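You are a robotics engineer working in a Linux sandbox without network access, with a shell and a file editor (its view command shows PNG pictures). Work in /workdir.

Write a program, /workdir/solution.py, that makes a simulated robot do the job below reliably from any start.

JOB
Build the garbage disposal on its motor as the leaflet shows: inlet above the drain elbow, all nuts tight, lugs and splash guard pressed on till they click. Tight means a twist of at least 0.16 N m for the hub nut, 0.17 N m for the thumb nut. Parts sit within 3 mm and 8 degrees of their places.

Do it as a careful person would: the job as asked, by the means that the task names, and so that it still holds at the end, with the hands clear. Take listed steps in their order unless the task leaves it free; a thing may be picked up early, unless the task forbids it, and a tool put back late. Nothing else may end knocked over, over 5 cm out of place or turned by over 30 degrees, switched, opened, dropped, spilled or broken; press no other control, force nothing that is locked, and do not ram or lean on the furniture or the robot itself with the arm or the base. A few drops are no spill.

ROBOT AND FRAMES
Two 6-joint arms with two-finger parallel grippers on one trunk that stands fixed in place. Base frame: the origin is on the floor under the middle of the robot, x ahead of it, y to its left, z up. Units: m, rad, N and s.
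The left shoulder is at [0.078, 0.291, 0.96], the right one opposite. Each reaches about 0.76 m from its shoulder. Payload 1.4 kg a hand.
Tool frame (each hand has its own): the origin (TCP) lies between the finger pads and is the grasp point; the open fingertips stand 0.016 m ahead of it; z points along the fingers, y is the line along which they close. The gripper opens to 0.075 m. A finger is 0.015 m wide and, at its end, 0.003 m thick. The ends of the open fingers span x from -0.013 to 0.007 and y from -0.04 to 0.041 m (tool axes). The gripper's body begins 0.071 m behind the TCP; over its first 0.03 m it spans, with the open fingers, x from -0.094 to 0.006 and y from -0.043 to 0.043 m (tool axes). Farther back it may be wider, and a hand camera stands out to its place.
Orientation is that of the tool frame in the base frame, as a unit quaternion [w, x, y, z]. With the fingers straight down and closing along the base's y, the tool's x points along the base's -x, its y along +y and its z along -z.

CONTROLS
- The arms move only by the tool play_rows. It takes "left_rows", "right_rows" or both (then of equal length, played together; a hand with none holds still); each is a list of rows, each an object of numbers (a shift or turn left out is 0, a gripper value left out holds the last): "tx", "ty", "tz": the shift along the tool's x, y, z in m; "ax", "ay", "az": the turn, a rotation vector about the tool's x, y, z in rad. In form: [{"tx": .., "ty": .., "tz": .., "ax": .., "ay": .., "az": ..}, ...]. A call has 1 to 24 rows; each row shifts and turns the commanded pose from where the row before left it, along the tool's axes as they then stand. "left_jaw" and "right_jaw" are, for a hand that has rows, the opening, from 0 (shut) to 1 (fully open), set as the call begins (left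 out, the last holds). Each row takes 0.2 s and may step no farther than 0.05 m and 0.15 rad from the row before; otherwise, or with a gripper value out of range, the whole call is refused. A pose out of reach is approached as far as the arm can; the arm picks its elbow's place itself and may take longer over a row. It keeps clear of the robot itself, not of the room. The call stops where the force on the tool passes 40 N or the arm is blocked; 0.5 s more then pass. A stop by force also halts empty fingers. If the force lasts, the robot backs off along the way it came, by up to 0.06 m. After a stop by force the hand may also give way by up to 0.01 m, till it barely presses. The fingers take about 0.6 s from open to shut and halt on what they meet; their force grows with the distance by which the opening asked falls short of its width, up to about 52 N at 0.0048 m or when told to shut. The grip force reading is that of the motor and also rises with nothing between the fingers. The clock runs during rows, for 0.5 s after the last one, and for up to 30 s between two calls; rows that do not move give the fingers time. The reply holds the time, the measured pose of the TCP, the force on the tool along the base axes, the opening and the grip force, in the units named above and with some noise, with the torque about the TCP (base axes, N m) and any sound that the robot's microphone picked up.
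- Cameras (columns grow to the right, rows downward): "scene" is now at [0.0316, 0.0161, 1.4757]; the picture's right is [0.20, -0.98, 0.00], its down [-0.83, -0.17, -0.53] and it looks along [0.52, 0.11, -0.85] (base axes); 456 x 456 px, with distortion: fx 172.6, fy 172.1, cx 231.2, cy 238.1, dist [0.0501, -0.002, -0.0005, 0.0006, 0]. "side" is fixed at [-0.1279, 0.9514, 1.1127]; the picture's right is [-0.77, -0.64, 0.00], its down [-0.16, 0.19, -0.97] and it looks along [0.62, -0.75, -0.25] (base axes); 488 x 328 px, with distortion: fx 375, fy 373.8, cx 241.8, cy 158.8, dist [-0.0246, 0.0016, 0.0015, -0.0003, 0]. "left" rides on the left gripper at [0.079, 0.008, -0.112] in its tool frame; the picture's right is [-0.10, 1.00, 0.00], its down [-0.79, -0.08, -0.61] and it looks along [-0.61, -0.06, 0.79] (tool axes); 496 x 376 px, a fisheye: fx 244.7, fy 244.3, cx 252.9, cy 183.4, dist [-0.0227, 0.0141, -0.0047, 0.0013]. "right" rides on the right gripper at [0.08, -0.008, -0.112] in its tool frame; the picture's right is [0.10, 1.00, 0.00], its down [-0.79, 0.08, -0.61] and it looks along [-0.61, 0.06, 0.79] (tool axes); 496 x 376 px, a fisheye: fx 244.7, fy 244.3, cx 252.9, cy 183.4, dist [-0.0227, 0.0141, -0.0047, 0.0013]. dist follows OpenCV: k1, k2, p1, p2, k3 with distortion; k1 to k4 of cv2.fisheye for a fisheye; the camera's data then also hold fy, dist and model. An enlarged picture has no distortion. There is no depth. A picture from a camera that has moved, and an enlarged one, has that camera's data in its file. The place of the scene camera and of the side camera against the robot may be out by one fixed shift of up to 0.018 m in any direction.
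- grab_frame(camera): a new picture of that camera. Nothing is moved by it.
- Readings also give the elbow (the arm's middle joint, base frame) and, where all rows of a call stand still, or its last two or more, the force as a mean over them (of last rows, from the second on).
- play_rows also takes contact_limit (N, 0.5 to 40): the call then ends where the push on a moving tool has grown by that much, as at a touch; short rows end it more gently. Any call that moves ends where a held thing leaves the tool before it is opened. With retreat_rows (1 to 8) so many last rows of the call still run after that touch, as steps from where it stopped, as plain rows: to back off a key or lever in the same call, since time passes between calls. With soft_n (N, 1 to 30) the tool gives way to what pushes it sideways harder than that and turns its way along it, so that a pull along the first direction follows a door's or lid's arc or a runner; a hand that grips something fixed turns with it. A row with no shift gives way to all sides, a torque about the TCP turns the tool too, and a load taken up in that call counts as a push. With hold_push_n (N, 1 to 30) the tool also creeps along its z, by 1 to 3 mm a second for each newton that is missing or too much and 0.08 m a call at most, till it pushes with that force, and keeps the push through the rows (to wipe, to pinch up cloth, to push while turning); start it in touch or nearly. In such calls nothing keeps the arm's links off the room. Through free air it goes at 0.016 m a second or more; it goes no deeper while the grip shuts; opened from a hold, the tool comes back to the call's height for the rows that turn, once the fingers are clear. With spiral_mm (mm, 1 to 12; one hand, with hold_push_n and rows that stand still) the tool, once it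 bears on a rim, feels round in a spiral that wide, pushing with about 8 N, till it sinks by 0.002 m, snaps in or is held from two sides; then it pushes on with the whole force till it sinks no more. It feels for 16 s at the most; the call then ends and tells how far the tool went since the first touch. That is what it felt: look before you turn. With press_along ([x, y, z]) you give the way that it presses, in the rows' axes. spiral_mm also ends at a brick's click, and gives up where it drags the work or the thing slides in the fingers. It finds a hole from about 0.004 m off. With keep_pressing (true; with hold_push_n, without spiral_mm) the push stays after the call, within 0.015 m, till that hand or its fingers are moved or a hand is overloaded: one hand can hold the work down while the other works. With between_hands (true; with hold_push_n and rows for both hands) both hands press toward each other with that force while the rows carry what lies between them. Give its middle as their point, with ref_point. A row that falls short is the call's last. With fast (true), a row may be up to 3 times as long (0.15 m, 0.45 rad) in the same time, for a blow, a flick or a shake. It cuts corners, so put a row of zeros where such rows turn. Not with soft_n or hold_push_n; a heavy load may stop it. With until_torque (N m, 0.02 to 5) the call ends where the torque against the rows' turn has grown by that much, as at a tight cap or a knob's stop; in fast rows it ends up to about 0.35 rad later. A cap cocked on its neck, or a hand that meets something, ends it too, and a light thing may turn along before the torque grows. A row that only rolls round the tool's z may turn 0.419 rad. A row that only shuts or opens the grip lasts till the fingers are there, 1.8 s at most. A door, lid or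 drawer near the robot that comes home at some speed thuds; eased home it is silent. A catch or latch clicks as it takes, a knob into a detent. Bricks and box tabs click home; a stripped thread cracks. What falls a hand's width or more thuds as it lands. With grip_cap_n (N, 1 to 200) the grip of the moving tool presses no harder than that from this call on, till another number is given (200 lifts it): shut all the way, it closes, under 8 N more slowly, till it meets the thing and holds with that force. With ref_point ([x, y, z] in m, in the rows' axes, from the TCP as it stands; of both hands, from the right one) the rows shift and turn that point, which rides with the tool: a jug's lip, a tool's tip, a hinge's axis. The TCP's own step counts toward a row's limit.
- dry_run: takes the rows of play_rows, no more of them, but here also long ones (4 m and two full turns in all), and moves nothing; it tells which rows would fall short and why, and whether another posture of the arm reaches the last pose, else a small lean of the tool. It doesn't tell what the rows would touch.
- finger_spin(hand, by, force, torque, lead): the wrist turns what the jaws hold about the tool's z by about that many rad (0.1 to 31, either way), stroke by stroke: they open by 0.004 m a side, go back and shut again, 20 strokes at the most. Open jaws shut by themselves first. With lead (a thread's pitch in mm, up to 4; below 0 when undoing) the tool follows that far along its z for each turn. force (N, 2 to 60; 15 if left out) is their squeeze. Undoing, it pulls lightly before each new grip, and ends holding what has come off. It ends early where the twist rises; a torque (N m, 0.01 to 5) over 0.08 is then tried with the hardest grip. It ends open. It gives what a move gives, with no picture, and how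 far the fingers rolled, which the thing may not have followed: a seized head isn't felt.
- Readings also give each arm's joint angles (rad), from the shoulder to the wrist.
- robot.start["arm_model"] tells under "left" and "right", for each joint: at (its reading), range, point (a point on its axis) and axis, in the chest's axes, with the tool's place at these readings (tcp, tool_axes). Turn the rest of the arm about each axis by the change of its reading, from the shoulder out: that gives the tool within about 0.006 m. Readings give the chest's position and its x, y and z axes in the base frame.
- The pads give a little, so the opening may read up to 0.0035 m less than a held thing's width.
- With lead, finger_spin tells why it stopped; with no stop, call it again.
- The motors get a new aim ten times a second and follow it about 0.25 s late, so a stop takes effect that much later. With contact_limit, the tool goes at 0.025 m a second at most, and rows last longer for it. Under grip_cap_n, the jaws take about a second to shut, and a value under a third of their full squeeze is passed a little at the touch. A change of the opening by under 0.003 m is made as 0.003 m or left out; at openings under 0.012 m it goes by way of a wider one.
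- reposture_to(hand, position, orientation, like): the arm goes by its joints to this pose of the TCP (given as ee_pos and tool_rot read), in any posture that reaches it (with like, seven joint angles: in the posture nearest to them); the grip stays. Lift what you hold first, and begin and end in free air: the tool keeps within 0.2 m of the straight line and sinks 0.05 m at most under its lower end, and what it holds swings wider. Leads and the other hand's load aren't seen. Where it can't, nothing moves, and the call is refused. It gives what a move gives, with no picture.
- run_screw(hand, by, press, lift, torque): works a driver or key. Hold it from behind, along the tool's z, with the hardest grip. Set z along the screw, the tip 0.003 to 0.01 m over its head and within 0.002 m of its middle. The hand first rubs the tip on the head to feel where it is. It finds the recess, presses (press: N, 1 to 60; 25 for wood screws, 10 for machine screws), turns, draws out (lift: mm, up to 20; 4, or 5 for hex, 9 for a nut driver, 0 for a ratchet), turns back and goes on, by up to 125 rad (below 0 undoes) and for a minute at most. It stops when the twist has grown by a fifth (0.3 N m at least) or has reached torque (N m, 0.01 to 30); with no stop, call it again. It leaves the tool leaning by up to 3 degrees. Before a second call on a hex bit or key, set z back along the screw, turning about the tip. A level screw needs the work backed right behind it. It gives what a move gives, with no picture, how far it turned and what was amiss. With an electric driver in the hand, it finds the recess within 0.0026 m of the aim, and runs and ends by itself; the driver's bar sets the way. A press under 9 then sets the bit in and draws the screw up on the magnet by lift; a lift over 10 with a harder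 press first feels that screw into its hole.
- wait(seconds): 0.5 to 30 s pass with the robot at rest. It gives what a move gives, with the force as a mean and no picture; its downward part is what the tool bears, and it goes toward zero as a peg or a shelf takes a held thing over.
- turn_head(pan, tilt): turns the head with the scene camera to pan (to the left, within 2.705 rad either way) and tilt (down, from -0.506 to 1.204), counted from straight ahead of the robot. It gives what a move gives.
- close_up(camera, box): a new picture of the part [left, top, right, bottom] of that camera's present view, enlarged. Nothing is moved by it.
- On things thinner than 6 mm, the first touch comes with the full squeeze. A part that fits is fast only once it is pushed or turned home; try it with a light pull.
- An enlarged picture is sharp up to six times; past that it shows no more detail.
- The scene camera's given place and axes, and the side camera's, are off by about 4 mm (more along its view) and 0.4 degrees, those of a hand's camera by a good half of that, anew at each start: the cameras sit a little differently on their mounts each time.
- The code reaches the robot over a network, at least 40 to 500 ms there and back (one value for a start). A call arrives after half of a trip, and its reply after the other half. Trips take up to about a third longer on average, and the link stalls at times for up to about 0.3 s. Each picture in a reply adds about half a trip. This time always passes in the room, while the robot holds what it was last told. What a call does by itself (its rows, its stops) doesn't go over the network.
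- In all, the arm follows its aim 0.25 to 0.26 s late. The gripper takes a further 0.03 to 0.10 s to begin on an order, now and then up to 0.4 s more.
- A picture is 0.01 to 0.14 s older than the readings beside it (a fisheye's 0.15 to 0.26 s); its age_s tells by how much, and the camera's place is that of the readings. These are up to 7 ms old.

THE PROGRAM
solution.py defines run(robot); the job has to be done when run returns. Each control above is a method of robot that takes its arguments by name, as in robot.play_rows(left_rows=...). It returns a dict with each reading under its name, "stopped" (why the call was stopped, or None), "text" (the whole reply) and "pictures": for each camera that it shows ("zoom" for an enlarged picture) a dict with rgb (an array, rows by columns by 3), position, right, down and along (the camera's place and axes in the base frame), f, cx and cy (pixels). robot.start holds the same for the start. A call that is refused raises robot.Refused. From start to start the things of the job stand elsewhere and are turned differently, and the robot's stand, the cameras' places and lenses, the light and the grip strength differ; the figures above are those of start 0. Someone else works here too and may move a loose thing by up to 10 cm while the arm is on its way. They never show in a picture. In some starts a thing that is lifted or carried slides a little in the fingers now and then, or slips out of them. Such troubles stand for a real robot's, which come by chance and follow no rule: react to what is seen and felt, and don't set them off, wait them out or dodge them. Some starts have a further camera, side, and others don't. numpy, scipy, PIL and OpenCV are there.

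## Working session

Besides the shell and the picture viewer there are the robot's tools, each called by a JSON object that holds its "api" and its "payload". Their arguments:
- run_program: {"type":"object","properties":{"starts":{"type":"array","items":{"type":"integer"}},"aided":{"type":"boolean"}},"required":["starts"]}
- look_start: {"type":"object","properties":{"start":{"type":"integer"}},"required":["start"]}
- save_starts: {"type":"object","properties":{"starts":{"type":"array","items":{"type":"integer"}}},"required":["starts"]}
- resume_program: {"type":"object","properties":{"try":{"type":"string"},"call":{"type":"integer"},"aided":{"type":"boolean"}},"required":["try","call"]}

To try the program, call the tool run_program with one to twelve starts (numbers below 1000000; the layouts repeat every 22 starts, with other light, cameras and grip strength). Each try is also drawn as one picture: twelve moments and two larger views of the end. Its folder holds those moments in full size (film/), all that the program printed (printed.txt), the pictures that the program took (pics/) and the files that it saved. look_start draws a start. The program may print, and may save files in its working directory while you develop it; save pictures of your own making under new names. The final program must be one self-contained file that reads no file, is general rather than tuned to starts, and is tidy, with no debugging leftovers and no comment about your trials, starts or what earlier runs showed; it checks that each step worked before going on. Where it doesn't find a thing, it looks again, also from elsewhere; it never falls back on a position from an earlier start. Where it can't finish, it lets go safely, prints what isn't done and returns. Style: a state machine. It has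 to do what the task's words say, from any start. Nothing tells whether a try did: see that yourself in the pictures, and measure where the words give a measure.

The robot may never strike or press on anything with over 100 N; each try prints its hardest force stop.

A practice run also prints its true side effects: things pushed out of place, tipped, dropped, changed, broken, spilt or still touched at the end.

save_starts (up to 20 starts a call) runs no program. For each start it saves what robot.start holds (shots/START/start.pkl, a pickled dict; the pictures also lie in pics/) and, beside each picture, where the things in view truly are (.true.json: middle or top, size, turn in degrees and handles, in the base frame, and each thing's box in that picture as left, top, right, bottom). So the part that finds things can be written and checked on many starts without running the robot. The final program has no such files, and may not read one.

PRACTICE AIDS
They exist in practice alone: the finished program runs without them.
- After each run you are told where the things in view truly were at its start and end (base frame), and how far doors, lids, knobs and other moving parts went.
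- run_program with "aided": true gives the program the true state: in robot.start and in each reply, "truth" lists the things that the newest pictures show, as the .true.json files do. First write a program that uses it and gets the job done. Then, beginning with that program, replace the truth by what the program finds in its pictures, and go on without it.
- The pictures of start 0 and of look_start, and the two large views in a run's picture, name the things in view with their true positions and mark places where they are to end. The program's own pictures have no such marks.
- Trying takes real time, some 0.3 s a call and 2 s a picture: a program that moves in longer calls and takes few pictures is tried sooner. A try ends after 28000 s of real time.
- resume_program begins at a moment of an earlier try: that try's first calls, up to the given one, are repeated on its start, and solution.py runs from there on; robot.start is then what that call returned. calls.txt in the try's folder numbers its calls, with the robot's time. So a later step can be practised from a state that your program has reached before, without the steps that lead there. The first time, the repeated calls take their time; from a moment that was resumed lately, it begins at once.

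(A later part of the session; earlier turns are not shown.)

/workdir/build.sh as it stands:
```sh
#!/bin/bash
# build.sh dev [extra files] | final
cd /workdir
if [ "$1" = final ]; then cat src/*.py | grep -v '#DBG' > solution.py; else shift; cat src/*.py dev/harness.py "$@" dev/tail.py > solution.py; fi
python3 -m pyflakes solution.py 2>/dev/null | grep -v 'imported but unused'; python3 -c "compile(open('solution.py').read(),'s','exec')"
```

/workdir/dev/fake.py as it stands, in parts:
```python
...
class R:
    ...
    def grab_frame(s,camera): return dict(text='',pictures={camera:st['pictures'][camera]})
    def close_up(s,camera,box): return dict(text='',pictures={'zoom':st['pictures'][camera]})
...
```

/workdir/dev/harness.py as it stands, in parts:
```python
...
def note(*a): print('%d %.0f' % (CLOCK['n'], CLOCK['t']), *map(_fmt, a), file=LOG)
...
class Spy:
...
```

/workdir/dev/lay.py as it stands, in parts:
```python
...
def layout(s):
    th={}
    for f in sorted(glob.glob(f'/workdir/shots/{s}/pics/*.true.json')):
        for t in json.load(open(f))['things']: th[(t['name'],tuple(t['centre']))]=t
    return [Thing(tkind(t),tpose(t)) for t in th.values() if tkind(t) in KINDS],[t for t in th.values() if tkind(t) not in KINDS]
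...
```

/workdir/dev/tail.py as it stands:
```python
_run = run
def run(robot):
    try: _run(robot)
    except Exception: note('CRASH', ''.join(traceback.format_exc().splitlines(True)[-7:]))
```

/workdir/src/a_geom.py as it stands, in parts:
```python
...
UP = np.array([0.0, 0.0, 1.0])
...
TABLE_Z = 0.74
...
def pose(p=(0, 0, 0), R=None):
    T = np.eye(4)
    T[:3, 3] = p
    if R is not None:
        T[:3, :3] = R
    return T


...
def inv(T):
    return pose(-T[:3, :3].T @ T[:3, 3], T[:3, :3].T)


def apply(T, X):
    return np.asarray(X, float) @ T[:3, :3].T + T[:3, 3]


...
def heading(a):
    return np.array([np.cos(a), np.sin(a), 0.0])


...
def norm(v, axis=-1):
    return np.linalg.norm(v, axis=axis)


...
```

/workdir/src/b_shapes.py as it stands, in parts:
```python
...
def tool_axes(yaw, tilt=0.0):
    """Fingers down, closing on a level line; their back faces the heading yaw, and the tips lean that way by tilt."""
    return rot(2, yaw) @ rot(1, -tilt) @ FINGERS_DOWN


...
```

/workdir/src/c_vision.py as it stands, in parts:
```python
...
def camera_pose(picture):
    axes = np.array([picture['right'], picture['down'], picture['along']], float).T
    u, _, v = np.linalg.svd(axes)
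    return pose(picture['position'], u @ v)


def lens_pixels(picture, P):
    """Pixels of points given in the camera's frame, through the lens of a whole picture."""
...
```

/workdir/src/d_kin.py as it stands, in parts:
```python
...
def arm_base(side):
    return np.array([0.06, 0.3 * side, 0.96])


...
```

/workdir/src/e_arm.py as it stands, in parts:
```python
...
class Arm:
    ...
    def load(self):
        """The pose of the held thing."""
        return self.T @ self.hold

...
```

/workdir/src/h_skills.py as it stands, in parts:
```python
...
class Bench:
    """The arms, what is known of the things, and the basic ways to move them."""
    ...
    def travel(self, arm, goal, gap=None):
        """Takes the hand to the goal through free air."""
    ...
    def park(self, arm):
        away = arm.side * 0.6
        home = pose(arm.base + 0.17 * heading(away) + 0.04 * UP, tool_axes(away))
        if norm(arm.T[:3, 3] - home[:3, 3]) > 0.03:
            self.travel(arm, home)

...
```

```bash
cd /workdir; for r in 003_start1 004_start1 005_start1 006_start14 011_start13 012_start33; do echo $r; ls runs/$r runs/$r/pics | grep -v json | head -40 | tr '\n' ' '; echo; done; cat dev/s1.py; grep -v -e ' self ' -e ' travel ' runs/027*/log.txt | tail -52 | cut -c1-170
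```

```text
003_start1
runs/003_start1: pics  runs/003_start1/pics: 000_left.png 000_right.png 000_scene.png 000_side.png 
004_start1
runs/004_start1: calls.txt film film.png pics printed.txt solution.py  runs/004_start1/pics: 000_left.png 000_right.png 000_scene.png 000_side.png 001_zoom.png 002_zoom.png 003_zoom.png 004_zoom.png 005_zoom.png 006_zoom.png 007_zoom.png 
005_start1
runs/005_start1: calls.txt film film.png pics printed.txt solution.py  runs/005_start1/pics: 000_left.png 000_right.png 000_scene.png 000_side.png 059_left.png 061_zoom.png 062_zoom.png 063_zoom.png 064_side.png 065_zoom.png 
006_start14
runs/006_start14: calls.txt film film.png log.pkl pics printed.txt solution.py  runs/006_start14/pics: 000_left.png 000_right.png 000_scene.png 000_side.png 006_scene.png 007_zoom.png 008_zoom.png 009_zoom.png 010_zoom.png 011_zoom.png 012_zoom.png 013_zoom.png 014_zoom.png 015_zoom.png 016_zoom.png 017_zoom.png 018_zoom.png 019_zoom.png 020_zoom.png 021_zoom.png 026_left.png 027_zoom.png 030_left.png 031_zoom.png 036_left.png 037_zoom.png 039_left.png 040_zoom.png 046_left.png 047_zoom.png 
011_start13
runs/011_start13: calls.txt film film.png log.pkl pics printed.txt solution.py  runs/011_start13/pics: 000_left.png 000_right.png 000_scene.png 000_side.png 006_scene.png 007_side.png 008_zoom.png 009_zoom.png 010_zoom.png 011_zoom.png 012_zoom.png 013_zoom.png 014_zoom.png 015_zoom.png 016_zoom.png 017_zoom.png 018_zoom.png 019_zoom.png 021_zoom.png 022_zoom.png 023_zoom.png 024_zoom.png 025_zoom.png 026_zoom.png 027_zoom.png 032_left.png 033_zoom.png 038_left.png 039_zoom.png 044_left.png 
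012_start33
runs/012_start33: calls.txt film film.png log.pkl pics printed.txt solution.py  runs/012_start33/pics: 000_left.png 000_right.png 000_scene.png 000_side.png 007_left.png 009_left.png 011_left.png 014_left.png 016_left.png 018_left.png 020_left.png 023_left.png 027_left.png 032_left.png 035_left.png 039_left.png 041_left.png 043_left.png 045_left.png 047_left.png 050_left.png 052_left.png 054_left.png 058_left.png 061_left.png 064_left.png 068_left.png 070_left.png 073_left.png 075_left.png 
from lib import *
d=pickle.load(open('/workdir/runs/016_start14/ov/0026_holdseal.pkl','rb'))
v=View(d['rgb'],d['T'],d['f'],*d['c'])
oth=[(fingers_mesh(k) if isinstance(k,float) else PALM if k=='palm' else None,T) for k,T in d['others']]
oth=[o for o in oth if o[0] is not None];Tt=oth[0][1]
T0=d['items'][0];ax=np.kron(np.eye(2),Tt[:3,:3])
T0=nudge(T0,-ax@np.array([-4.8e-3,0,4.2e-3,-.6*DEG,-2.1*DEG,.8*DEG]))
print(inv(Tt)@T0)
res=[]
for sy in (.86,.89,.92,.95,1):
  for sx in (1,1.03,1.06,1.09,1.12):
    m=joined([(MESHES['seal'],np.eye(4))]);R=T0[:3,:3].T@Tt[:3,1];R[2]=0;R/=norm(R);Q=np.array([-R[1],R[0],0])
    S=np.eye(3)+(sy-1)*np.outer(R,R)+(sx-1)*np.outer(Q,Q)
    m.quads=m.quads@S;m.ends=m.ends@S
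    f=locate(v,m,T0,ax@spread((1.5,.4,1.5),(1.5,3,3))@ax.T,oth)
    res.append((f.score,sy,sx,m,f));print(sy,sx,'%.2f'%f.score,ax.T@apart(f.T,T0)*[1e3,1e3,1e3,57,57,57])
b=max(res,key=lambda r:r[0])
cv2.imwrite('/workdir/view/a.png',draw(v,[(b[3],b[4].T)],k=1.5,others=oth))
332 532 miss [-0.0 0.1 0.2 | 0.1 0.1 0.0]
332 532 == CHECKPOINT lined thumb nut real 255 cpu 4
332 532 truth [([0.318, 0.255, 0.754], [0.74, 0.768], -156.0, 0), ([0.579, 0.229, 0.754], [0.74, 0.768], 178.0, 0), ([0.414, 0.388, 0.925], [0.911, 0.939], -31.0, 1)] [([
333 535   sink to 1 [0.2 -0.1 3.5 | -0.0 -0.3 -0.1] [3.1, 1.7, 2.5]
334 535 assembly 0.714 191 [0.6 0.0 2.1 | 0.7 0.1 -0.6]
334 535 truth [([0.318, 0.255, 0.754], [0.74, 0.768], -156.0, 0), ([0.579, 0.229, 0.754], [0.74, 0.768], 178.0, 0), ([0.414, 0.388, 0.915], [0.901, 0.929], -31.0, 0)] [-0
334 535 range -2.03 1.37 -0.811 0.0035
336 537 first [-0.7 -1.2 -0.3 | 0.2 -0.3 0.2] q6 -1.70 gap 23.8 [-2.8, -1.4, -0.8] [0.03, -0.09, 0.11] 23.1 ([0.901, 0.929], -101.0, 0)
336 537 == CHECKPOINT first real 269 cpu 4
337 541 back [-0.6 -0.2 1.6 | -0.3 -0.5 -0.1] q6 1.72 gap 35.6 [-5.4, -0.1, -2.6] [-0.07, -0.07, -0.09] 0.2 
338 546 turn [-1.1 -0.6 0.6 | -0.2 -0.1 0.1] q6 -1.70 gap 24.1 [-7.9, -2.4, 0.2] [0.05, -0.16, 0.02] 16.1 
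339 550 back [-0.1 -0.3 1.4 | -0.1 -0.2 -0.1] q6 1.72 gap 36.0 [-9.9, 0.1, -3.9] [-0.06, -0.08, -0.08] 0 
341 555 turn [-1.5 -0.2 0.6 | 0.1 -0.4 0.6] q6 -1.69 gap 23.8 [-2.4, -1.3, 0.4] [-0.03, 0.05, 0.08] 15.6 ([0.9, 0.928], -129.0, 0)
342 558 back [-1.0 -0.5 1.1 | -0.0 -0.2 0.1] q6 1.73 gap 35.6 [-9.2, -1.3, -4.2] [-0.06, -0.1, -0.11] 0 
343 564 turn [-0.6 -1.0 0.4 | 0.1 -0.4 0.1] q6 -1.70 gap 24.1 [5.6, 2.3, 2.6] [-0.1, -0.08, -0.02] 15.8 
344 567 back [-1.4 -1.0 1.4 | -0.1 -0.3 0.2] q6 1.73 gap 36.3 [-9.9, -0.7, -3.4] [-0.08, -0.07, -0.07] 0.1 
346 572 turn [-1.3 -0.5 0.7 | 0.2 -0.4 0.2] q6 -1.70 gap 23.8 [-7.9, -3.1, 1.0] [-0.06, -0.16, 0.14] 15.5 ([0.899, 0.927], -159.0, 0)
347 576 back [-1.6 -1.1 1.3 | -0.1 -0.4 0.0] q6 1.73 gap 36.0 [-3.2, 0.8, -1.5] [0.07, -0.07, -0.11] 0 
348 582 turn [-0.6 -0.2 1.0 | 0.2 -0.6 0.1] q6 -1.70 gap 24.1 [8.0, 1.2, 3.8] [0.01, 0.04, 0.06] 15.4 
349 585 back [-1.3 -0.7 1.7 | 0.2 -0.7 0.0] q6 1.73 gap 36.3 [1.4, 1.1, 1.4] [-0.11, -0.06, -0.05] 0.1 
351 590 turn [-1.3 -1.4 0.6 | 0.2 -0.6 0.2] q6 -1.70 gap 23.8 [-9.0, -2.1, -0.3] [0.0, -0.17, 0.08] 16.4 ([0.898, 0.926], 171.0, 0)
352 594 back [-2.3 -1.6 1.1 | -0.1 -0.4 0.3] q6 1.73 gap 36.0 [2.8, 1.7, 1.9] [-0.05, -0.04, -0.08] 0.1 
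353 599 turn [-1.5 0.4 0.4 | 0.4 -0.9 0.5] q6 -1.70 gap 24.1 [0.2, 0.7, 2.4] [-0.01, 0.05, 0.12] 15.6 
354 602 back [-2.8 -1.7 1.3 | -0.1 -0.2 -0.1] q6 1.73 gap 36.3 [1.0, 1.9, -0.7] [-0.1, -0.1, -0.12] 0 
356 607 turn [-1.0 -0.6 0.7 | 0.5 -0.6 0.3] q6 -1.69 gap 23.8 [3.7, 0.1, 1.6] [-0.07, 0.04, 0.16] 16 ([0.897, 0.925], 141.0, 0)
357 610 back [-2.8 -1.9 1.4 | -0.1 -0.5 -0.0] q6 1.73 gap 35.6 [-7.8, -0.5, -2.5] [-0.07, -0.06, -0.1] 0 
358 616 turn [-0.8 -0.6 0.8 | 0.4 -0.9 0.2] q6 -1.70 gap 24.1 [5.0, 1.5, 1.7] [-0.04, 0.02, -0.01] 15.6 
359 619 back [-3.9 -1.3 1.4 | -0.2 -0.3 -0.2] q6 1.72 gap 36.0 [-5.1, 0.0, -2.2] [-0.03, -0.03, -0.06] 0.1 
361 624 turn [-1.8 -0.9 0.9 | 0.2 -0.7 0.2] q6 -1.70 gap 23.8 [-1.9, -1.2, -0.8] [0.01, 0.01, 0.1] 16 ([0.895, 0.923], 111.0, 0)
362 628 back [-3.0 -1.2 2.3 | -0.0 -0.3 0.0] q6 1.73 gap 35.6 [-2.0, -0.1, -0.5] [-0.01, -0.01, -0.06] 0.1 
363 633 turn [-1.7 -0.6 0.6 | 0.1 -0.8 0.7] q6 -1.69 gap 24.1 [-3.1, -0.8, 0.0] [0.03, -0.12, 0.13] 16.7 
364 636 back [-3.7 -2.5 1.9 | -0.0 -0.5 -0.2] q6 1.73 gap 36.0 [-10.9, -0.9, -3.4] [-0.06, -0.06, -0.1] 0.1 
366 642 turn [-1.0 -1.6 0.6 | -0.0 -0.7 1.1] q6 -1.68 gap 24.1 [4.9, 1.7, 1.0] [-0.07, 0.02, 0.25] 17.7 ([0.895, 0.923], -55.0, 0)
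367 645 back [-3.7 -2.0 1.9 | -0.0 -0.5 -0.3] q6 1.72 gap 36.0 [2.2, 1.7, 0.4] [-0.06, 0.06, -0.07] 0.2 
368 652 turn [-2.2 0.3 0.6 | 0.1 -0.8 1.5] q6 -1.68 gap 24.1 [0.9, -0.6, -0.5] [0.09, 0.0, 0.29] 18.3 
369 655 back [-4.2 -1.3 1.7 | -0.0 -0.6 0.1] q6 1.73 gap 36.0 [4.6, 1.5, 1.3] [0.0, 0.09, -0.08] 0.1 
371 661 turn [-1.9 1.0 0.8 | 0.6 -1.1 1.3] q6 -1.68 gap 24.1 [-4.8, -0.6, 0.2] [0.07, -0.04, 0.22] 18.4 ([0.895, 0.923], -58.0, 0)
372 665 back [-4.7 -2.2 1.4 | -0.2 -0.2 -0.1] q6 1.73 gap 36.0 [-9.8, -0.3, -3.9] [-0.02, -0.11, -0.1] 0 
373 672 STOPPED stopped in row 13 (left hand): the held thing left the tool; the commanded pose is now the measured one
374 672 turn [-5.2 16.2 3.5 | 4.6 -0.7 9.6] q6 -1.54 gap 1.7 [-0.2, 0.5, 0.3] [-0.03, 0.05, 0.06] 0 ([0.895, 0.923], -58.0, 0)
374 672 == CHECKPOINT spun real 631 cpu 5
378 677 tw [-0.0 -3.2 0.6 | -0.9 -0.2 2.0] q6 -1.55 gap 23.4 [-1.5, -1.1, -0.1] [-0.01, -0.2, 0.26] 53.2 ([0.895, 0.923], -59.0, 0)
380 678 tw [-0.8 -2.9 0.5 | -1.1 -0.2 2.6] q6 -1.60 gap 23.4 [-3.0, -1.6, -0.2] [0.04, 0.14, 0.37] 52.9 ([0.895, 0.923], -62.0, 0)
382 680 tw [-0.7 -3.0 0.6 | -1.3 0.0 2.7] q6 -1.65 gap 23.4 [-2.7, -1.4, -0.3] [-0.02, -0.12, 0.4] 52.9 ([0.895, 0.923], -64.0, 0)
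384 681 tw [-1.0 -3.4 0.5 | -1.2 0.0 3.2] q6 -1.69 gap 23.4 [-1.7, -1.2, 0.6] [0.04, 0.27, 0.42] 52.7 ([0.895, 0.923], -66.0, 0)
386 682 tw [-1.0 -3.5 0.5 | -1.2 0.2 3.5] q6 -1.74 gap 23.4 [-0.6, -0.3, -0.1] [-0.11, 0.15, 0.48] 53 ([0.895, 0.923], -69.0, 0)
388 684 tw [-1.6 -3.6 0.6 | -1.2 0.0 3.6] q6 -1.79 gap 23.4 [-0.8, -1.4, -0.7] [-0.03, 0.37, 0.53] 53 ([0.895, 0.923], -71.0, 0)
390 685 tw [-1.9 -3.8 0.3 | -1.3 0.5 4.2] q6 -1.84 gap 23.4 [-8.2, -2.3, 0.4] [-0.03, 0.09, 0.45] 53.2 ([0.895, 0.923], -74.0, 0)
392 687 tw [-1.9 -3.4 0.5 | -1.4 0.2 3.9] q6 -1.90 gap 23.4 [-1.3, -1.6, 0.0] [-0.07, 0.24, 0.46] 53 ([0.895, 0.923], -76.0, 0)
395 690 assembly 0.699 180 [-0.7 -1.4 2.8 | 0.7 0.3 -0.6]
395 690 RESULT thumb nut 0.655 [-1.2 1.3 -2.4 | -0.8 -0.7 4.9] [([0.318, 0.255, 0.754], [0.74, 0.768], -156.0, 0), ([0.579, 0.229, 0.754], [0.74, 0.768], 178.0, 0), ([0.4
395 690 == CHECKPOINT done thumb nut real 702 cpu 5
```

```bash
cd /workdir; python3 dev/mont.py 2 700 runs/005_start1/pics/061_zoom.png runs/005_start1/pics/062_zoom.png runs/005_start1/pics/063_zoom.png runs/005_start1/pics/065_zoom.png; cat runs/011_start13/calls.txt | cut -c1-150 | head -30; cat dev/mont.py
```

```text
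1 1.1 s play_rows
2 4.0 s play_rows
3 5.2 s play_rows
4 7.8 s play_rows
5 8.1 s grab_frame
6 8.5 s grab_frame
7 8.9 s close_up
8 9.3 s close_up
9 9.7 s close_up
10 10.1 s close_up
11 10.5 s close_up
12 10.9 s close_up
13 11.3 s close_up
14 11.7 s close_up
15 12.1 s close_up
16 12.6 s close_up
17 13.0 s close_up
18 13.4 s close_up
19 13.8 s close_up
20 14.2 s close_up
21 14.6 s close_up
22 15.0 s close_up
23 15.4 s close_up
24 15.8 s close_up
25 16.2 s close_up
26 17.5 s play_rows
27 21.0 s play_rows
28 22.4 s play_rows
29 22.7 s grab_frame
30 23.1 s close_up
import sys,cv2,numpy as np
def mont(files,cols,size,out,label=True):
    ims=[]
    for f in files:
        im=cv2.imread(f) if isinstance(f,str) else f
        k=size/max(im.shape[:2]); im=cv2.resize(im,None,fx=k,fy=k,interpolation=cv2.INTER_CUBIC if k>1 else cv2.INTER_AREA)
        c=np.zeros((size,size,3),np.uint8); c[:min(size,im.shape[0]),:min(size,im.shape[1])]=im[:size,:size]
        if label and isinstance(f,str): cv2.putText(c,f.split('/')[-1][:-4],(3,14),0,0.45,(0,255,255),1)
        ims.append(c)
    while len(ims)%cols: ims.append(np.zeros_like(ims[0]))
    cv2.imwrite(out,np.vstack([np.hstack(ims[i:i+cols]) for i in range(0,len(ims),cols)]))
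if __name__=='__main__':
    mont(sys.argv[3:],int(sys.argv[1]),int(sys.argv[2]),'/workdir/view/a.png')
```

View /workdir/view/a.png

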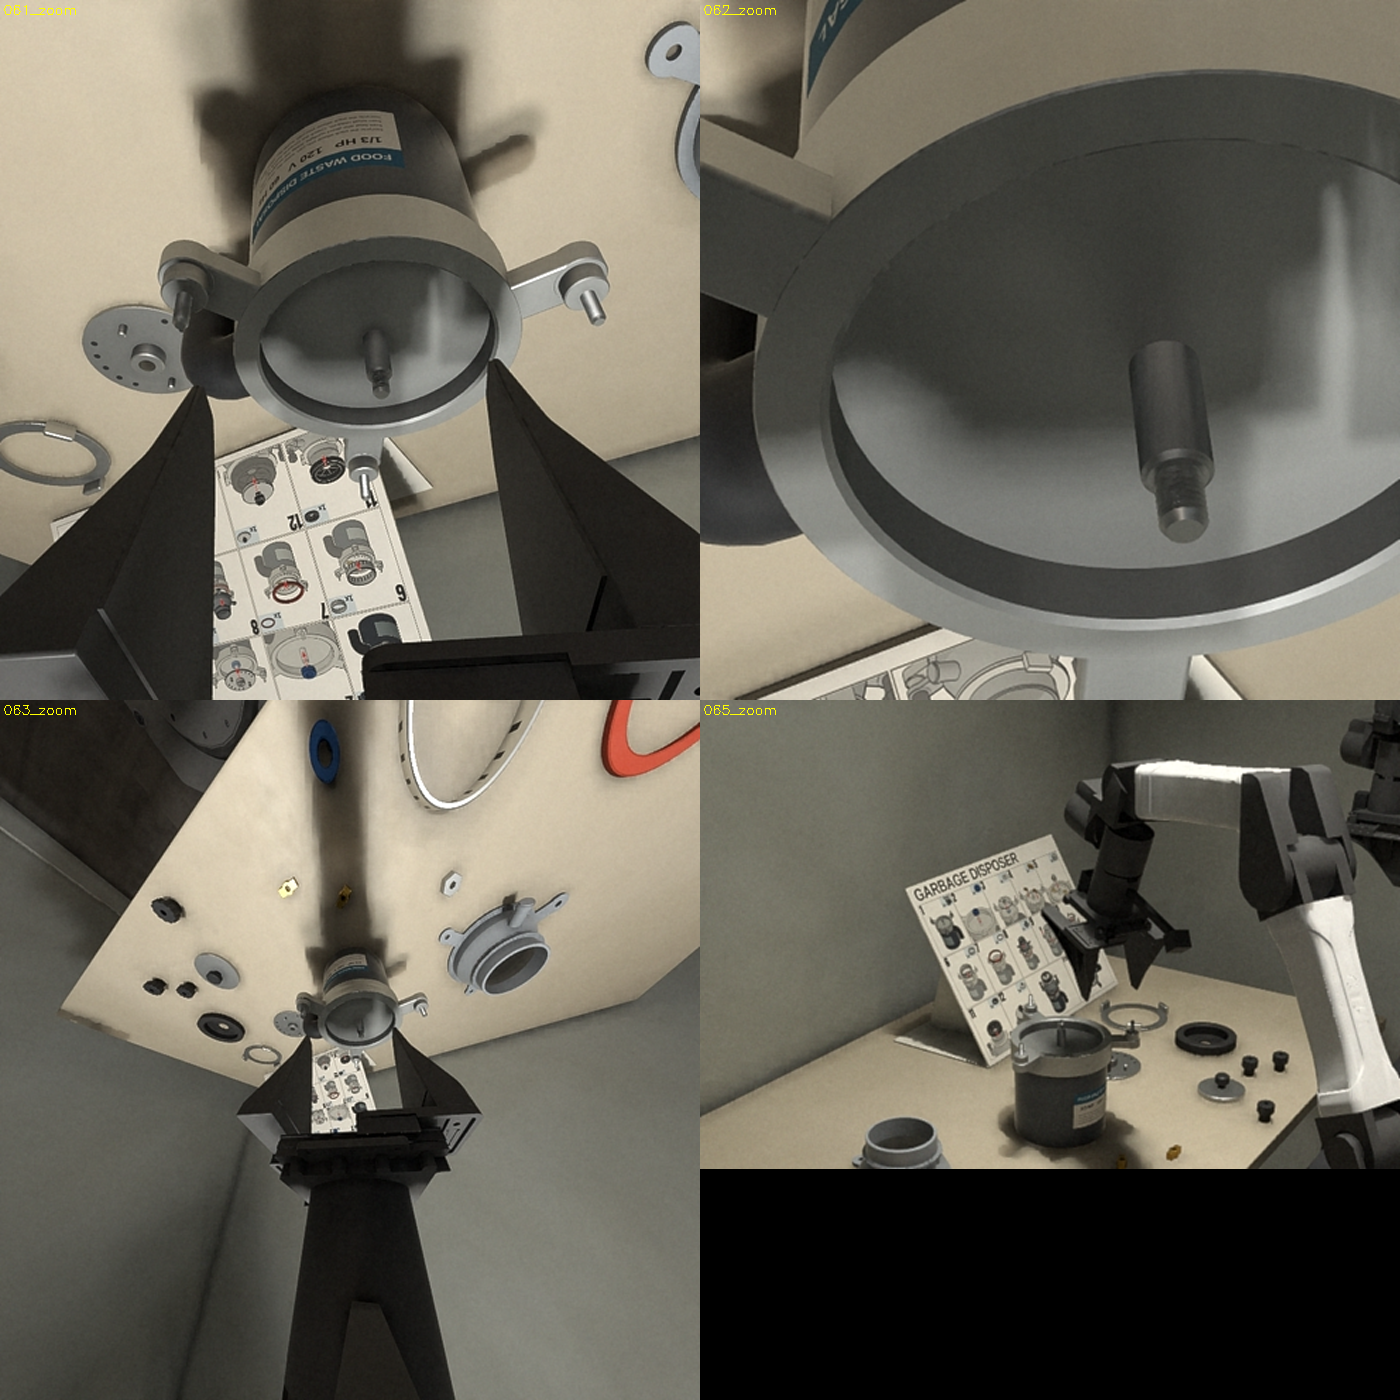

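```bash
cd /workdir; python3 - <<'E'
import json,glob,cv2,numpy as np
print(cv2.imread('runs/011_start13/pics/008_zoom.png').shape, json.load(open('runs/011_start13/pics/008_zoom.json')))
import sys;sys.path.insert(0,'dev')
from lay import *
for s in (0,1,15,17,21):
    th,ex=layout(s);print(s,ex)
for s in range(22):
    st=pickle.load(open(f'shots/{s}/start.pkl','rb'));print(s,st['head pan, tilt'] if 'head pan, tilt' in st else [k for k in st],np.round(st['pictures']['scene']['position'],3),end=' | ')
E
python3 dev/mont.py 8 200 $(for s in $(seq 0 21); do echo shots/$s/pics/000_scene.png; done)
```

```text
(456, 456, 3) {'position': [0.034, 0.0133, 1.4777], 'right': [0.1635, -0.9865, 0.0], 'down': [-0.8229, -0.1364, -0.5516], 'along': [0.5442, 0.0902, -0.8341], 'f': 1418.3, 'cx': 203.7, 'cy': 439.2, 'age_s': 0.101}
0 []
1 []
15 []
17 []
21 [{'name': 'disposal leaflet', 'centre': [0.523, -0.618, 0.873], 'size': [0.42, 0.193, 0.265], 'yaw': -134.0, 'tilt': 0, 'foot_top_z': [0.74, 1.005], 'box': [126, 61, 233, 166]}]
0 [0.204, 1.011] [0.03 0.02 1.48] | 1 [0.218, 0.995] [0.03 0.02 1.48] | 2 [0.403, 0.935] [0.03 0.03 1.48] | 3 [0.035, 0.829] [0.05 0.   1.49] | 4 [0.012, 1.065] [0.03 0.   1.47] | 5 [0.176, 1.002] [0.03 0.01 1.48] | 6 [0.183, 0.815] [0.05 0.02 1.49] | 7 [0.23, 1.084] [0.03 0.02 1.47] | 8 [0.047, 1.051] [0.03 0.   1.47] | 9 [0.25, 1.012] [0.03 0.02 1.48] | 10 [0.112, 0.916] [0.04 0.01 1.48] | 11 [0.335, 1.145] [0.02 0.02 1.47] | 12 [0.225, 0.923] [0.04 0.02 1.48] | 13 [0.164, 0.986] [0.03 0.01 1.48] | 14 [0.394, 1.08] [0.02 0.03 1.47] | 15 [0.878, 1.028] [0.   0.06 1.47] | 16 [0.099, 1.002] [0.03 0.01 1.48] | 17 [-0.531, 1.04] [ 0.02 -0.04  1.47] | 18 [-0.229, 1.114] [ 0.02 -0.02  1.47] | 19 [0.159, 1.025] [0.03 0.01 1.48] | 20 [0.026, 0.977] [0.04 0.   1.48]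 | 21 [-0.534, 1.033] [ 0.02 -0.04  1.47] | 
```

View /workdir/view/a.png

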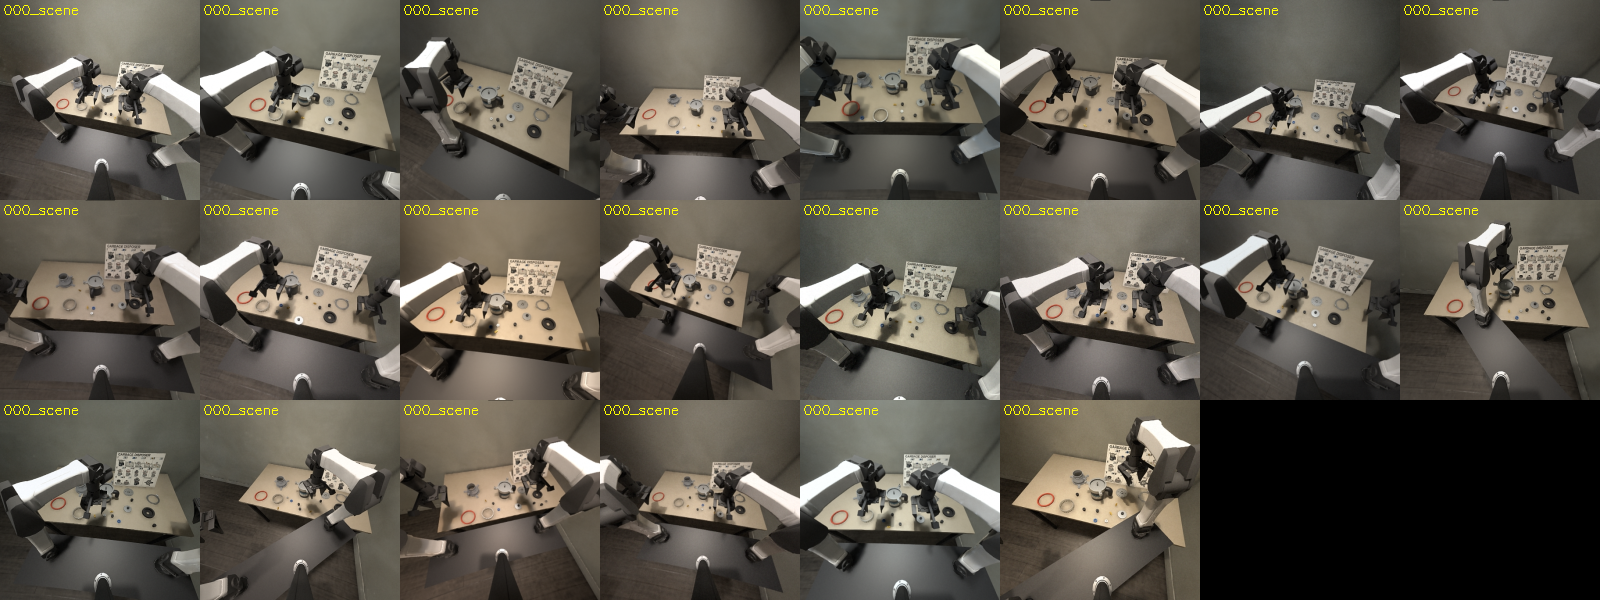

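```bash
cd /workdir; echo '{}' > dev/cfg.json; cat > dev/x4.py <<'E'
def run(robot):
    robot=Spy(robot);b=Bench(robot)
    for a in b.arms: b.park(a)
    r=robot.grab_frame(camera='scene');pic=r['pictures']['scene'];truth=r['truth'];eye=camera_pose(pic)
    X=np.array([(x,y,TABLE_Z) for x in np.arange(-.1,.95,.02) for y in np.arange(-1.1,1.1,.02)])
    near=np.min([norm((X-arm_base(s))[:,:2]) for s in (1,-1)],0)
    X=X[(near<.84)&((X[:,0]>.16)|(abs(X[:,1])>.5))]
    uv=lens_pixels(pic,apply(inv(eye),X));w=pic['rgb'].shape[1];step=w/6
    uv=uv[((uv>0)&(uv<w)).all(1)]
    cells=np.unique((uv//step).astype(int),axis=0);tiles=[]
    for c in cells:
        box=np.clip(np.r_[c*step-2,(c+1)*step+2],0,w)
        tiles.append((box,robot.close_up(camera='scene',box=[float(v) for v in box])['pictures']['zoom']))
    note(len(cells))
    for a in b.arms:
        away=-a.side*.9
        b.travel(a,pose(a.base+.17*heading(away)+.04*UP,tool_axes(away)))
        truth=truth+robot.grab_frame(camera='scene')['truth'];b.park(a)
    pickle.dump(dict(pic=pic,tiles=tiles,truth=truth),open('scene.pkl','wb'))
E
./build.sh dev dev/x4.py; free -m
```

```text
               total        used        free      shared  buff/cache   available
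Mem:            3984         350        3513          13         341        3634
Swap:              0           0           0
```

{"api": "run_program", "payload": {"starts": [0,2,3,7,11,15,17,21], "aided": true}}

```text
start 0: the program ran to its end; ended at 32 s after 28 calls; force stops 0; side effects: none; picture: runs/031_start0/film.png
truly, at the start (base frame, m): disposal motor middle [0.571, 0.063, 0.823], turned -5.0 degrees; shaft seal middle [0.74, 0.196, 0.745], turned 79.0 degrees; turntable middle [0.643, -0.13, 0.748], turned -94.0 degrees; grind ring middle [0.398, 0.31, 0.756], turned -93.0 degrees; chamber gasket middle [0.389, 0.532, 0.744], turned 9.0 degrees; disposal hopper middle [0.709, 0.459, 0.782], turned 102.0 degrees; mounting ring middle [0.637, -0.305, 0.748], turned -105.0 degrees; disposal stopper middle [0.488, -0.331, 0.755], turned -65.0 degrees; swivel lug middle [0.409, 0.194, 0.745], turned -138.0 degrees; swivel lug middle [0.337, -0.058, 0.745], turned -13.0 degrees; hub nut middle [0.348, -0.183, 0.746], turned 44.0 degrees; thumb nut middle [0.362, -0.013, 0.754], turned -172.0 degrees; thumb nut middle [0.386, 0.093, 0.754], turned -165.0 degrees; thumb nut middle [0.359, 0.041, 0.754], turned 58.0 degrees; splash guard middle [0.485, -0.174, 0.75], turned 101.0 degrees
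truly, at the end (base frame, m): disposal motor middle [0.571, 0.063, 0.823], turned -5.0 degrees; shaft seal middle [0.74, 0.196, 0.745], turned 79.0 degrees; turntable middle [0.643, -0.13, 0.748], turned -94.0 degrees; grind ring middle [0.398, 0.31, 0.756], turned -93.0 degrees; chamber gasket middle [0.389, 0.532, 0.744], turned 9.0 degrees; disposal hopper middle [0.709, 0.459, 0.782], turned 102.0 degrees; mounting ring middle [0.637, -0.305, 0.748], turned -105.0 degrees; disposal stopper middle [0.488, -0.331, 0.755], turned -65.0 degrees; swivel lug middle [0.409, 0.194, 0.745], turned -138.0 degrees; swivel lug middle [0.337, -0.058, 0.745], turned -13.0 degrees; hub nut middle [0.348, -0.183, 0.746], turned 44.0 degrees; thumb nut middle [0.362, -0.013, 0.754], turned -172.0 degrees; thumb nut middle [0.386, 0.093, 0.754], turned -165.0 degrees; thumb nut middle [0.359, 0.041, 0.754], turned 58.0 degrees; splash guard middle [0.485, -0.174, 0.75], turned 101.0 degrees

start 2: the program ran to its end; ended at 22 s after 31 calls; force stops 0; side effects: none; picture: runs/031_start2/film.png
truly, at the start (base frame, m): disposal motor middle [0.495, 0.339, 0.823], turned -90.0 degrees; shaft seal middle [0.626, 0.532, 0.745], turned -152.0 degrees; turntable middle [0.556, 0.114, 0.748], turned 5.0 degrees; grind ring middle [0.345, 0.55, 0.756], turned -90.0 degrees; chamber gasket middle [0.359, 0.725, 0.744], turned 160.0 degrees; disposal hopper middle [0.608, 0.697, 0.782], turned 94.0 degrees; mounting ring middle [0.55, -0.084, 0.748], turned 12.0 degrees; disposal stopper middle [0.43, 0.134, 0.755], turned 160.0 degrees; swivel lug middle [0.326, 0.446, 0.745], turned -147.0 degrees; swivel lug middle [0.616, 0.283, 0.745], turned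 159.0 degrees; hub nut middle [0.356, 0.269, 0.746], turned 67.0 degrees; thumb nut middle [0.302, 0.217, 0.754], turned 19.0 degrees; thumb nut middle [0.336, 0.172, 0.754], turned 91.0 degrees; thumb nut middle [0.364, 0.216, 0.754], turned 7.0 degrees; splash guard middle [0.389, -0.062, 0.75], turned 122.0 degrees
truly, at the end (base frame, m): disposal motor middle [0.495, 0.339, 0.823], turned -90.0 degrees; shaft seal middle [0.626, 0.532, 0.745], turned -152.0 degrees; turntable middle [0.556, 0.114, 0.748], turned 5.0 degrees; grind ring middle [0.345, 0.55, 0.756], turned -90.0 degrees; chamber gasket middle [0.359, 0.725, 0.744], turned 160.0 degrees; disposal hopper middle [0.608, 0.697, 0.782], turned 94.0 degrees; mounting ring middle [0.55, -0.084, 0.748], turned 12.0 degrees; disposal stopper middle [0.43, 0.134, 0.755], turned 160.0 degrees; swivel lug middle [0.326, 0.446, 0.745], turned -147.0 degrees; swivel lug middle [0.616, 0.283, 0.745], turned 159.0 degrees; hub nut middle [0.356, 0.269, 0.746], turned 67.0 degrees; thumb nut middle [0.302, 0.217, 0.754], turned 19.0 degrees; thumb nut middle [0.336, 0.172, 0.754], turned 91.0 degrees; thumb nut middle [0.364, 0.216, 0.754], turned 7.0 degrees; splash guard middle [0.389, -0.062, 0.75], turned 122.0 degrees

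start 3: the program ran to its end; ended at 27 s after 27 calls; force stops 0; side effects: none; picture: runs/031_start3/film.png
truly, at the start (base frame, m): disposal motor middle [0.62, 0.079, 0.823], turned 20.0 degrees; shaft seal middle [0.363, 0.234, 0.745], turned 40.0 degrees; turntable middle [0.678, -0.168, 0.748], turned -48.0 degrees; grind ring middle [0.465, 0.293, 0.756], turned 4.0 degrees; chamber gasket middle [0.56, 0.591, 0.744], turned -93.0 degrees; disposal hopper middle [0.787, 0.366, 0.782], turned 137.0 degrees; mounting ring middle [0.653, -0.414, 0.748], turned 174.0 degrees; disposal stopper middle [0.513, -0.112, 0.755], turned -64.0 degrees; swivel lug middle [0.386, -0.181, 0.745], turned -11.0 degrees; swivel lug middle [0.439, 0.042, 0.745], turned 59.0 degrees; hub nut middle [0.407, 0.182, 0.746], turned 146.0 degrees; thumb nut middle [0.419, -0.094, 0.754], turned -171.0 degrees; thumb nut middle [0.429, -0.286, 0.754], turned -56.0 degrees; thumb nut middle [0.362, -0.279, 0.754], turned -67.0 degrees; splash guard middle [0.522, -0.276, 0.75], turned -90.0 degrees
truly, at the end (base frame, m): disposal motor middle [0.62, 0.079, 0.823], turned 20.0 degrees; shaft seal middle [0.363, 0.234, 0.745], turned 40.0 degrees; turntable middle [0.678, -0.168, 0.748], turned -48.0 degrees; grind ring middle [0.465, 0.293, 0.756], turned 4.0 degrees; chamber gasket middle [0.56, 0.591, 0.744], turned -93.0 degrees; disposal hopper middle [0.787, 0.366, 0.782], turned 137.0 degrees; mounting ring middle [0.653, -0.414, 0.748], turned 174.0 degrees; disposal stopper middle [0.513, -0.112, 0.755], turned -64.0 degrees; swivel lug middle [0.386, -0.181, 0.745], turned -11.0 degrees; swivel lug middle [0.439, 0.042, 0.745], turned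 59.0 degrees; hub nut middle [0.407, 0.182, 0.746], turned 146.0 degrees; thumb nut middle [0.419, -0.094, 0.754], turned -171.0 degrees; thumb nut middle [0.429, -0.286, 0.754], turned -56.0 degrees; thumb nut middle [0.362, -0.279, 0.754], turned -67.0 degrees; splash guard middle [0.522, -0.276, 0.75], turned -90.0 degrees

start 7: the program ran to its end; ended at 26 s after 27 calls; force stops 0; side effects: none; picture: runs/031_start7/film.png
truly, at the start (base frame, m): disposal motor middle [0.545, 0.139, 0.823], turned -90.0 degrees; shaft seal middle [0.671, 0.159, 0.745], turned -37.0 degrees; turntable middle [0.603, -0.062, 0.748], turned -72.0 degrees; grind ring middle [0.393, 0.41, 0.756], turned -81.0 degrees; chamber gasket middle [0.446, 0.658, 0.744], turned 38.0 degrees; disposal hopper middle [0.678, 0.406, 0.782], turned -113.0 degrees; mounting ring middle [0.621, -0.272, 0.748], turned -137.0 degrees; disposal stopper middle [0.38, -0.055, 0.755], turned 114.0 degrees; swivel lug middle [0.361, 0.22, 0.745], turned 60.0 degrees; swivel lug middle [0.379, 0.034, 0.745], turned 123.0 degrees; hub nut middle [0.418, 0.128, 0.746], turned 174.0 degrees; thumb nut middle [0.371, 0.281, 0.754], turned -123.0 degrees; thumb nut middle [0.36, 0.117, 0.754], turned -140.0 degrees; thumb nut middle [0.329, -0.145, 0.754], turned 75.0 degrees; splash guard middle [0.44, -0.214, 0.75], turned 98.0 degrees
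truly, at the end (base frame, m): disposal motor middle [0.545, 0.139, 0.823], turned -90.0 degrees; shaft seal middle [0.671, 0.159, 0.745], turned -37.0 degrees; turntable middle [0.603, -0.062, 0.748], turned -72.0 degrees; grind ring middle [0.393, 0.41, 0.756], turned -81.0 degrees; chamber gasket middle [0.446, 0.658, 0.744], turned 38.0 degrees; disposal hopper middle [0.678, 0.406, 0.782], turned -113.0 degrees; mounting ring middle [0.621, -0.272, 0.748], turned -137.0 degrees; disposal stopper middle [0.38, -0.055, 0.755], turned 114.0 degrees; swivel lug middle [0.361, 0.22, 0.745], turned 60.0 degrees; swivel lug middle [0.379, 0.034, 0.745], turned 123.0 degrees; hub nut middle [0.418, 0.128, 0.746], turned 174.0 degrees; thumb nut middle [0.371, 0.281, 0.754], turned -123.0 degrees; thumb nut middle [0.36, 0.117, 0.754], turned -140.0 degrees; thumb nut middle [0.329, -0.145, 0.754], turned 75.0 degrees; splash guard middle [0.44, -0.214, 0.75], turned 98.0 degrees

start 11: the program ran to its end; ended at 20 s after 28 calls; force stops 0; side effects: none; picture: runs/031_start11/film.png
truly, at the start (base frame, m): disposal motor middle [0.495, 0.297, 0.823], turned -91.0 degrees; shaft seal middle [0.341, 0.328, 0.745], turned 165.0 degrees; turntable middle [0.573, 0.07, 0.748], turned 11.0 degrees; grind ring middle [0.33, 0.515, 0.756], turned -168.0 degrees; chamber gasket middle [0.388, 0.721, 0.744], turned 6.0 degrees; disposal hopper middle [0.657, 0.59, 0.782], turned 7.0 degrees; mounting ring middle [0.592, -0.101, 0.748], turned -6.0 degrees; disposal stopper middle [0.443, 0.084, 0.755], turned -79.0 degrees; swivel lug middle [0.368, 0.274, 0.745], turned 146.0 degrees; swivel lug middle [0.644, 0.367, 0.745], turned -172.0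 degrees; hub nut middle [0.276, 0.255, 0.746], turned -71.0 degrees; thumb nut middle [0.453, 0.494, 0.754], turned -81.0 degrees; thumb nut middle [0.325, 0.165, 0.754], turned 54.0 degrees; thumb nut middle [0.293, 0.404, 0.754], turned -45.0 degrees; splash guard middle [0.45, -0.141, 0.75], turned 174.0 degrees
truly, at the end (base frame, m): disposal motor middle [0.495, 0.297, 0.823], turned -91.0 degrees; shaft seal middle [0.341, 0.328, 0.745], turned 165.0 degrees; turntable middle [0.573, 0.07, 0.748], turned 11.0 degrees; grind ring middle [0.33, 0.515, 0.756], turned -168.0 degrees; chamber gasket middle [0.388, 0.721, 0.744], turned 6.0 degrees; disposal hopper middle [0.657, 0.59, 0.782], turned 7.0 degrees; mounting ring middle [0.592, -0.101, 0.748], turned -6.0 degrees; disposal stopper middle [0.443, 0.084, 0.755], turned -79.0 degrees; swivel lug middle [0.368, 0.274, 0.745], turned 146.0 degrees; swivel lug middle [0.644, 0.367, 0.745], turned -172.0 degrees; hub nut middle [0.276, 0.255, 0.746], turned -71.0 degrees; thumb nut middle [0.453, 0.494, 0.754], turned -81.0 degrees; thumb nut middle [0.325, 0.165, 0.754], turned 54.0 degrees; thumb nut middle [0.293, 0.404, 0.754], turned -45.0 degrees; splash guard middle [0.45, -0.141, 0.75], turned 174.0 degrees

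start 15: the program ran to its end; ended at 28 s after 28 calls; force stops 0; side effects: none; picture: runs/031_start15/film.png
truly, at the start (base frame, m): disposal motor middle [0.392, 0.442, 0.823], turned -47.0 degrees; shaft seal middle [0.301, 0.214, 0.745], turned 65.0 degrees; turntable middle [0.608, 0.361, 0.748], turned 92.0 degrees; grind ring middle [0.138, 0.546, 0.756], turned -31.0 degrees; chamber gasket middle [-0.029, 0.641, 0.744], turned 138.0 degrees; disposal hopper middle [0.213, 0.777, 0.782], turned -70.0 degrees; mounting ring middle [0.721, 0.24, 0.748], turned 44.0 degrees; disposal stopper middle [0.504, 0.2, 0.755], turned -51.0 degrees; swivel lug middle [0.283, 0.55, 0.745], turned 158.0 degrees; swivel lug middle [0.293, 0.297, 0.745], turned 51.0 degrees; hub nut middle [0.37, 0.236, 0.746], turned -38.0 degrees; thumb nut middle [0.494, 0.113, 0.754], turned 134.0 degrees; thumb nut middle [0.481, 0.048, 0.754], turned -89.0 degrees; thumb nut middle [0.409, 0.206, 0.754], turned -134.0 degrees; splash guard middle [0.608, 0.132, 0.75], turned 145.0 degrees
truly, at the end (base frame, m): disposal motor middle [0.392, 0.442, 0.823], turned -47.0 degrees; shaft seal middle [0.301, 0.214, 0.745], turned 65.0 degrees; turntable middle [0.608, 0.361, 0.748], turned 92.0 degrees; grind ring middle [0.138, 0.546, 0.756], turned -31.0 degrees; chamber gasket middle [-0.029, 0.641, 0.744], turned 138.0 degrees; disposal hopper middle [0.213, 0.777, 0.782], turned -70.0 degrees; mounting ring middle [0.721, 0.24, 0.748], turned 44.0 degrees; disposal stopper middle [0.504, 0.2, 0.755], turned -51.0 degrees; swivel lug middle [0.283, 0.55, 0.745], turned 158.0 degrees; swivel lug middle [0.293, 0.297, 0.745], turned 51.0 degrees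; hub nut middle [0.37, 0.236, 0.746], turned -38.0 degrees; thumb nut middle [0.494, 0.113, 0.754], turned 134.0 degrees; thumb nut middle [0.481, 0.048, 0.754], turned -89.0 degrees; thumb nut middle [0.409, 0.206, 0.754], turned -134.0 degrees; splash guard middle [0.608, 0.132, 0.75], turned 145.0 degrees

start 17: the program ran to its end; ended at 31 s after 27 calls; force stops 0; side effects: none; picture: runs/031_start17/film.png
truly, at the start (base frame, m): disposal motor middle [0.492, -0.371, 0.823], turned -136.0 degrees; shaft seal middle [0.485, -0.188, 0.745], turned 15.0 degrees; turntable middle [0.357, -0.552, 0.748], turned -135.0 degrees; grind ring middle [0.573, -0.073, 0.756], turned -44.0 degrees; chamber gasket middle [0.716, 0.071, 0.744], turned -118.0 degrees; disposal hopper middle [0.765, -0.194, 0.782], turned -27.0 degrees; mounting ring middle [0.24, -0.673, 0.748], turned -139.0 degrees; disposal stopper middle [0.062, -0.483, 0.755], turned -149.0 degrees; swivel lug middle [0.47, -0.031, 0.745], turned -36.0 degrees; swivel lug middle [0.272, -0.294, 0.745], turned -89.0 degrees; hub nut middle [0.543, -0.17, 0.746], turned 91.0 degrees; thumb nut middle [0.317, -0.45, 0.754], turned -167.0 degrees; thumb nut middle [0.4, -0.231, 0.754], turned -78.0 degrees; thumb nut middle [0.346, -0.214, 0.754], turned -69.0 degrees; splash guard middle [0.159, -0.562, 0.75], turned -130.0 degrees
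truly, at the end (base frame, m): disposal motor middle [0.492, -0.371, 0.823], turned -136.0 degrees; shaft seal middle [0.485, -0.188, 0.745], turned 15.0 degrees; turntable middle [0.357, -0.552, 0.748], turned -135.0 degrees; grind ring middle [0.573, -0.073, 0.756], turned -44.0 degrees; chamber gasket middle [0.716, 0.071, 0.744], turned -118.0 degrees; disposal hopper middle [0.765, -0.194, 0.782], turned -27.0 degrees; mounting ring middle [0.24, -0.673, 0.748], turned -139.0 degrees; disposal stopper middle [0.062, -0.483, 0.755], turned -149.0 degrees; swivel lug middle [0.47, -0.031, 0.745], turned -36.0 degrees; swivel lug middle [0.272, -0.294, 0.745], turned -89.0 degrees; hub nut middle [0.543, -0.17, 0.746], turned 91.0 degrees; thumb nut middle [0.317, -0.45, 0.754], turned -167.0 degrees; thumb nut middle [0.4, -0.231, 0.754], turned -78.0 degrees; thumb nut middle [0.346, -0.214, 0.754], turned -69.0 degrees; splash guard middle [0.159, -0.562, 0.75], turned -130.0 degrees

start 21: the program ran to its end; ended at 24 s after 32 calls; force stops 0; side effects: none; picture: runs/031_start21/film.png
truly, at the start (base frame, m): disposal motor middle [0.484, -0.287, 0.823], turned -135.0 degrees; shaft seal middle [0.296, -0.145, 0.745], turned 42.0 degrees; turntable middle [0.406, -0.469, 0.748], turned -135.0 degrees; grind ring middle [0.517, -0.009, 0.756], turned -133.0 degrees; chamber gasket middle [0.671, 0.119, 0.744], turned 49.0 degrees; disposal hopper middle [0.748, -0.207, 0.782], turned -147.0 degrees; mounting ring middle [0.267, -0.612, 0.748], turned 145.0 degrees; disposal stopper middle [0.235, -0.345, 0.755], turned 57.0 degrees; swivel lug middle [0.285, -0.276, 0.745], turned -8.0 degrees; swivel lug middle [0.33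, -0.357, 0.745], turned 127.0 degrees; hub nut middle [0.249, -0.211, 0.746], turned 104.0 degrees; thumb nut middle [0.577, -0.125, 0.754], turned -150.0 degrees; thumb nut middle [0.418, -0.112, 0.754], turned -114.0 degrees; thumb nut middle [0.353, -0.195, 0.754], turned 45.0 degrees; splash guard middle [0.138, -0.521, 0.75], turned 63.0 degrees; disposal leaflet middle [0.523, -0.618, 0.873], turned -134.0 degrees
truly, at the end (base frame, m): disposal motor middle [0.484, -0.287, 0.823], turned -135.0 degrees; shaft seal middle [0.296, -0.145, 0.745], turned 42.0 degrees; turntable middle [0.406, -0.469, 0.748], turned -135.0 degrees; grind ring middle [0.517, -0.009, 0.756], turned -133.0 degrees; chamber gasket middle [0.671, 0.119, 0.744], turned 49.0 degrees; disposal hopper middle [0.748, -0.207, 0.782], turned -147.0 degrees; mounting ring middle [0.267, -0.612, 0.748], turned 145.0 degrees; disposal stopper middle [0.235, -0.345, 0.755], turned 57.0 degrees; swivel lug middle [0.285, -0.276, 0.745], turned -8.0 degrees; swivel lug middle [0.33, -0.357, 0.745], turned 127.0 degrees; hub nut middle [0.249, -0.211, 0.746], turned 104.0 degrees; thumb nut middle [0.577, -0.125, 0.754], turned -150.0 degrees; thumb nut middle [0.418, -0.112, 0.754], turned -114.0 degrees; thumb nut middle [0.353, -0.195, 0.754], turned 45.0 degrees; splash guard middle [0.138, -0.521, 0.75], turned 63.0 degrees; disposal leaflet middle [0.523, -0.618, 0.873], turned -134.0 degrees
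```

```bash
cd /workdir; ls runs | tail -8; for d in runs/031*; do tail -1 $d/log.txt; grep -v travel $d/log.txt; done; df -h /workdir | tail -1
```

```text
031_start0
031_start11
031_start15
031_start17
031_start2
031_start21
031_start3
031_start7
28 32 travel right 13 (200.3 -396.0 1000.0 y0 l180.0) [-1.2 -0.9 0.9 | 0.3 -0.2 -0.2]
22 6 19
28 20 travel right 12 (200.3 -396.0 1000.0 y0 l180.0) [2.0 -1.9 0.9 | 0.2 -0.1 -0.3]
22 4 19
28 28 travel right 13 (200.3 -396.0 1000.0 y0 l180.0) [0.8 -2.0 0.1 | 0.2 -0.2 0.1]
22 4 19
27 31 travel right 12 (200.3 -396.0 1000.0 y0 l180.0) [2.6 -2.7 -1.0 | 0.2 -0.2 -0.2]
21 4 18
31 22 travel right 12 (200.3 -396.0 1000.0 y0 l180.0) [0.4 -0.3 -0.5 | 0.1 0.1 0.1]
25 4 22
32 24 travel right 12 (200.3 -396.0 1000.0 y0 l180.0) [-0.6 1.0 0.3 | 0.2 -0.1 -0.6]
26 4 23
27 27 travel right 13 (200.3 -396.0 1000.0 y0 l180.0) [1.0 0.0 -0.2 | 0.3 0.0 -0.1]
21 4 18
27 25 travel right 12 (200.3 -396.0 1000.0 y0 l180.0) [-0.1 -0.3 -1.0 | 0.3 -0.2 0.1]
21 5 18
/dev/vda        252G  2.9G   79G   4% /
```

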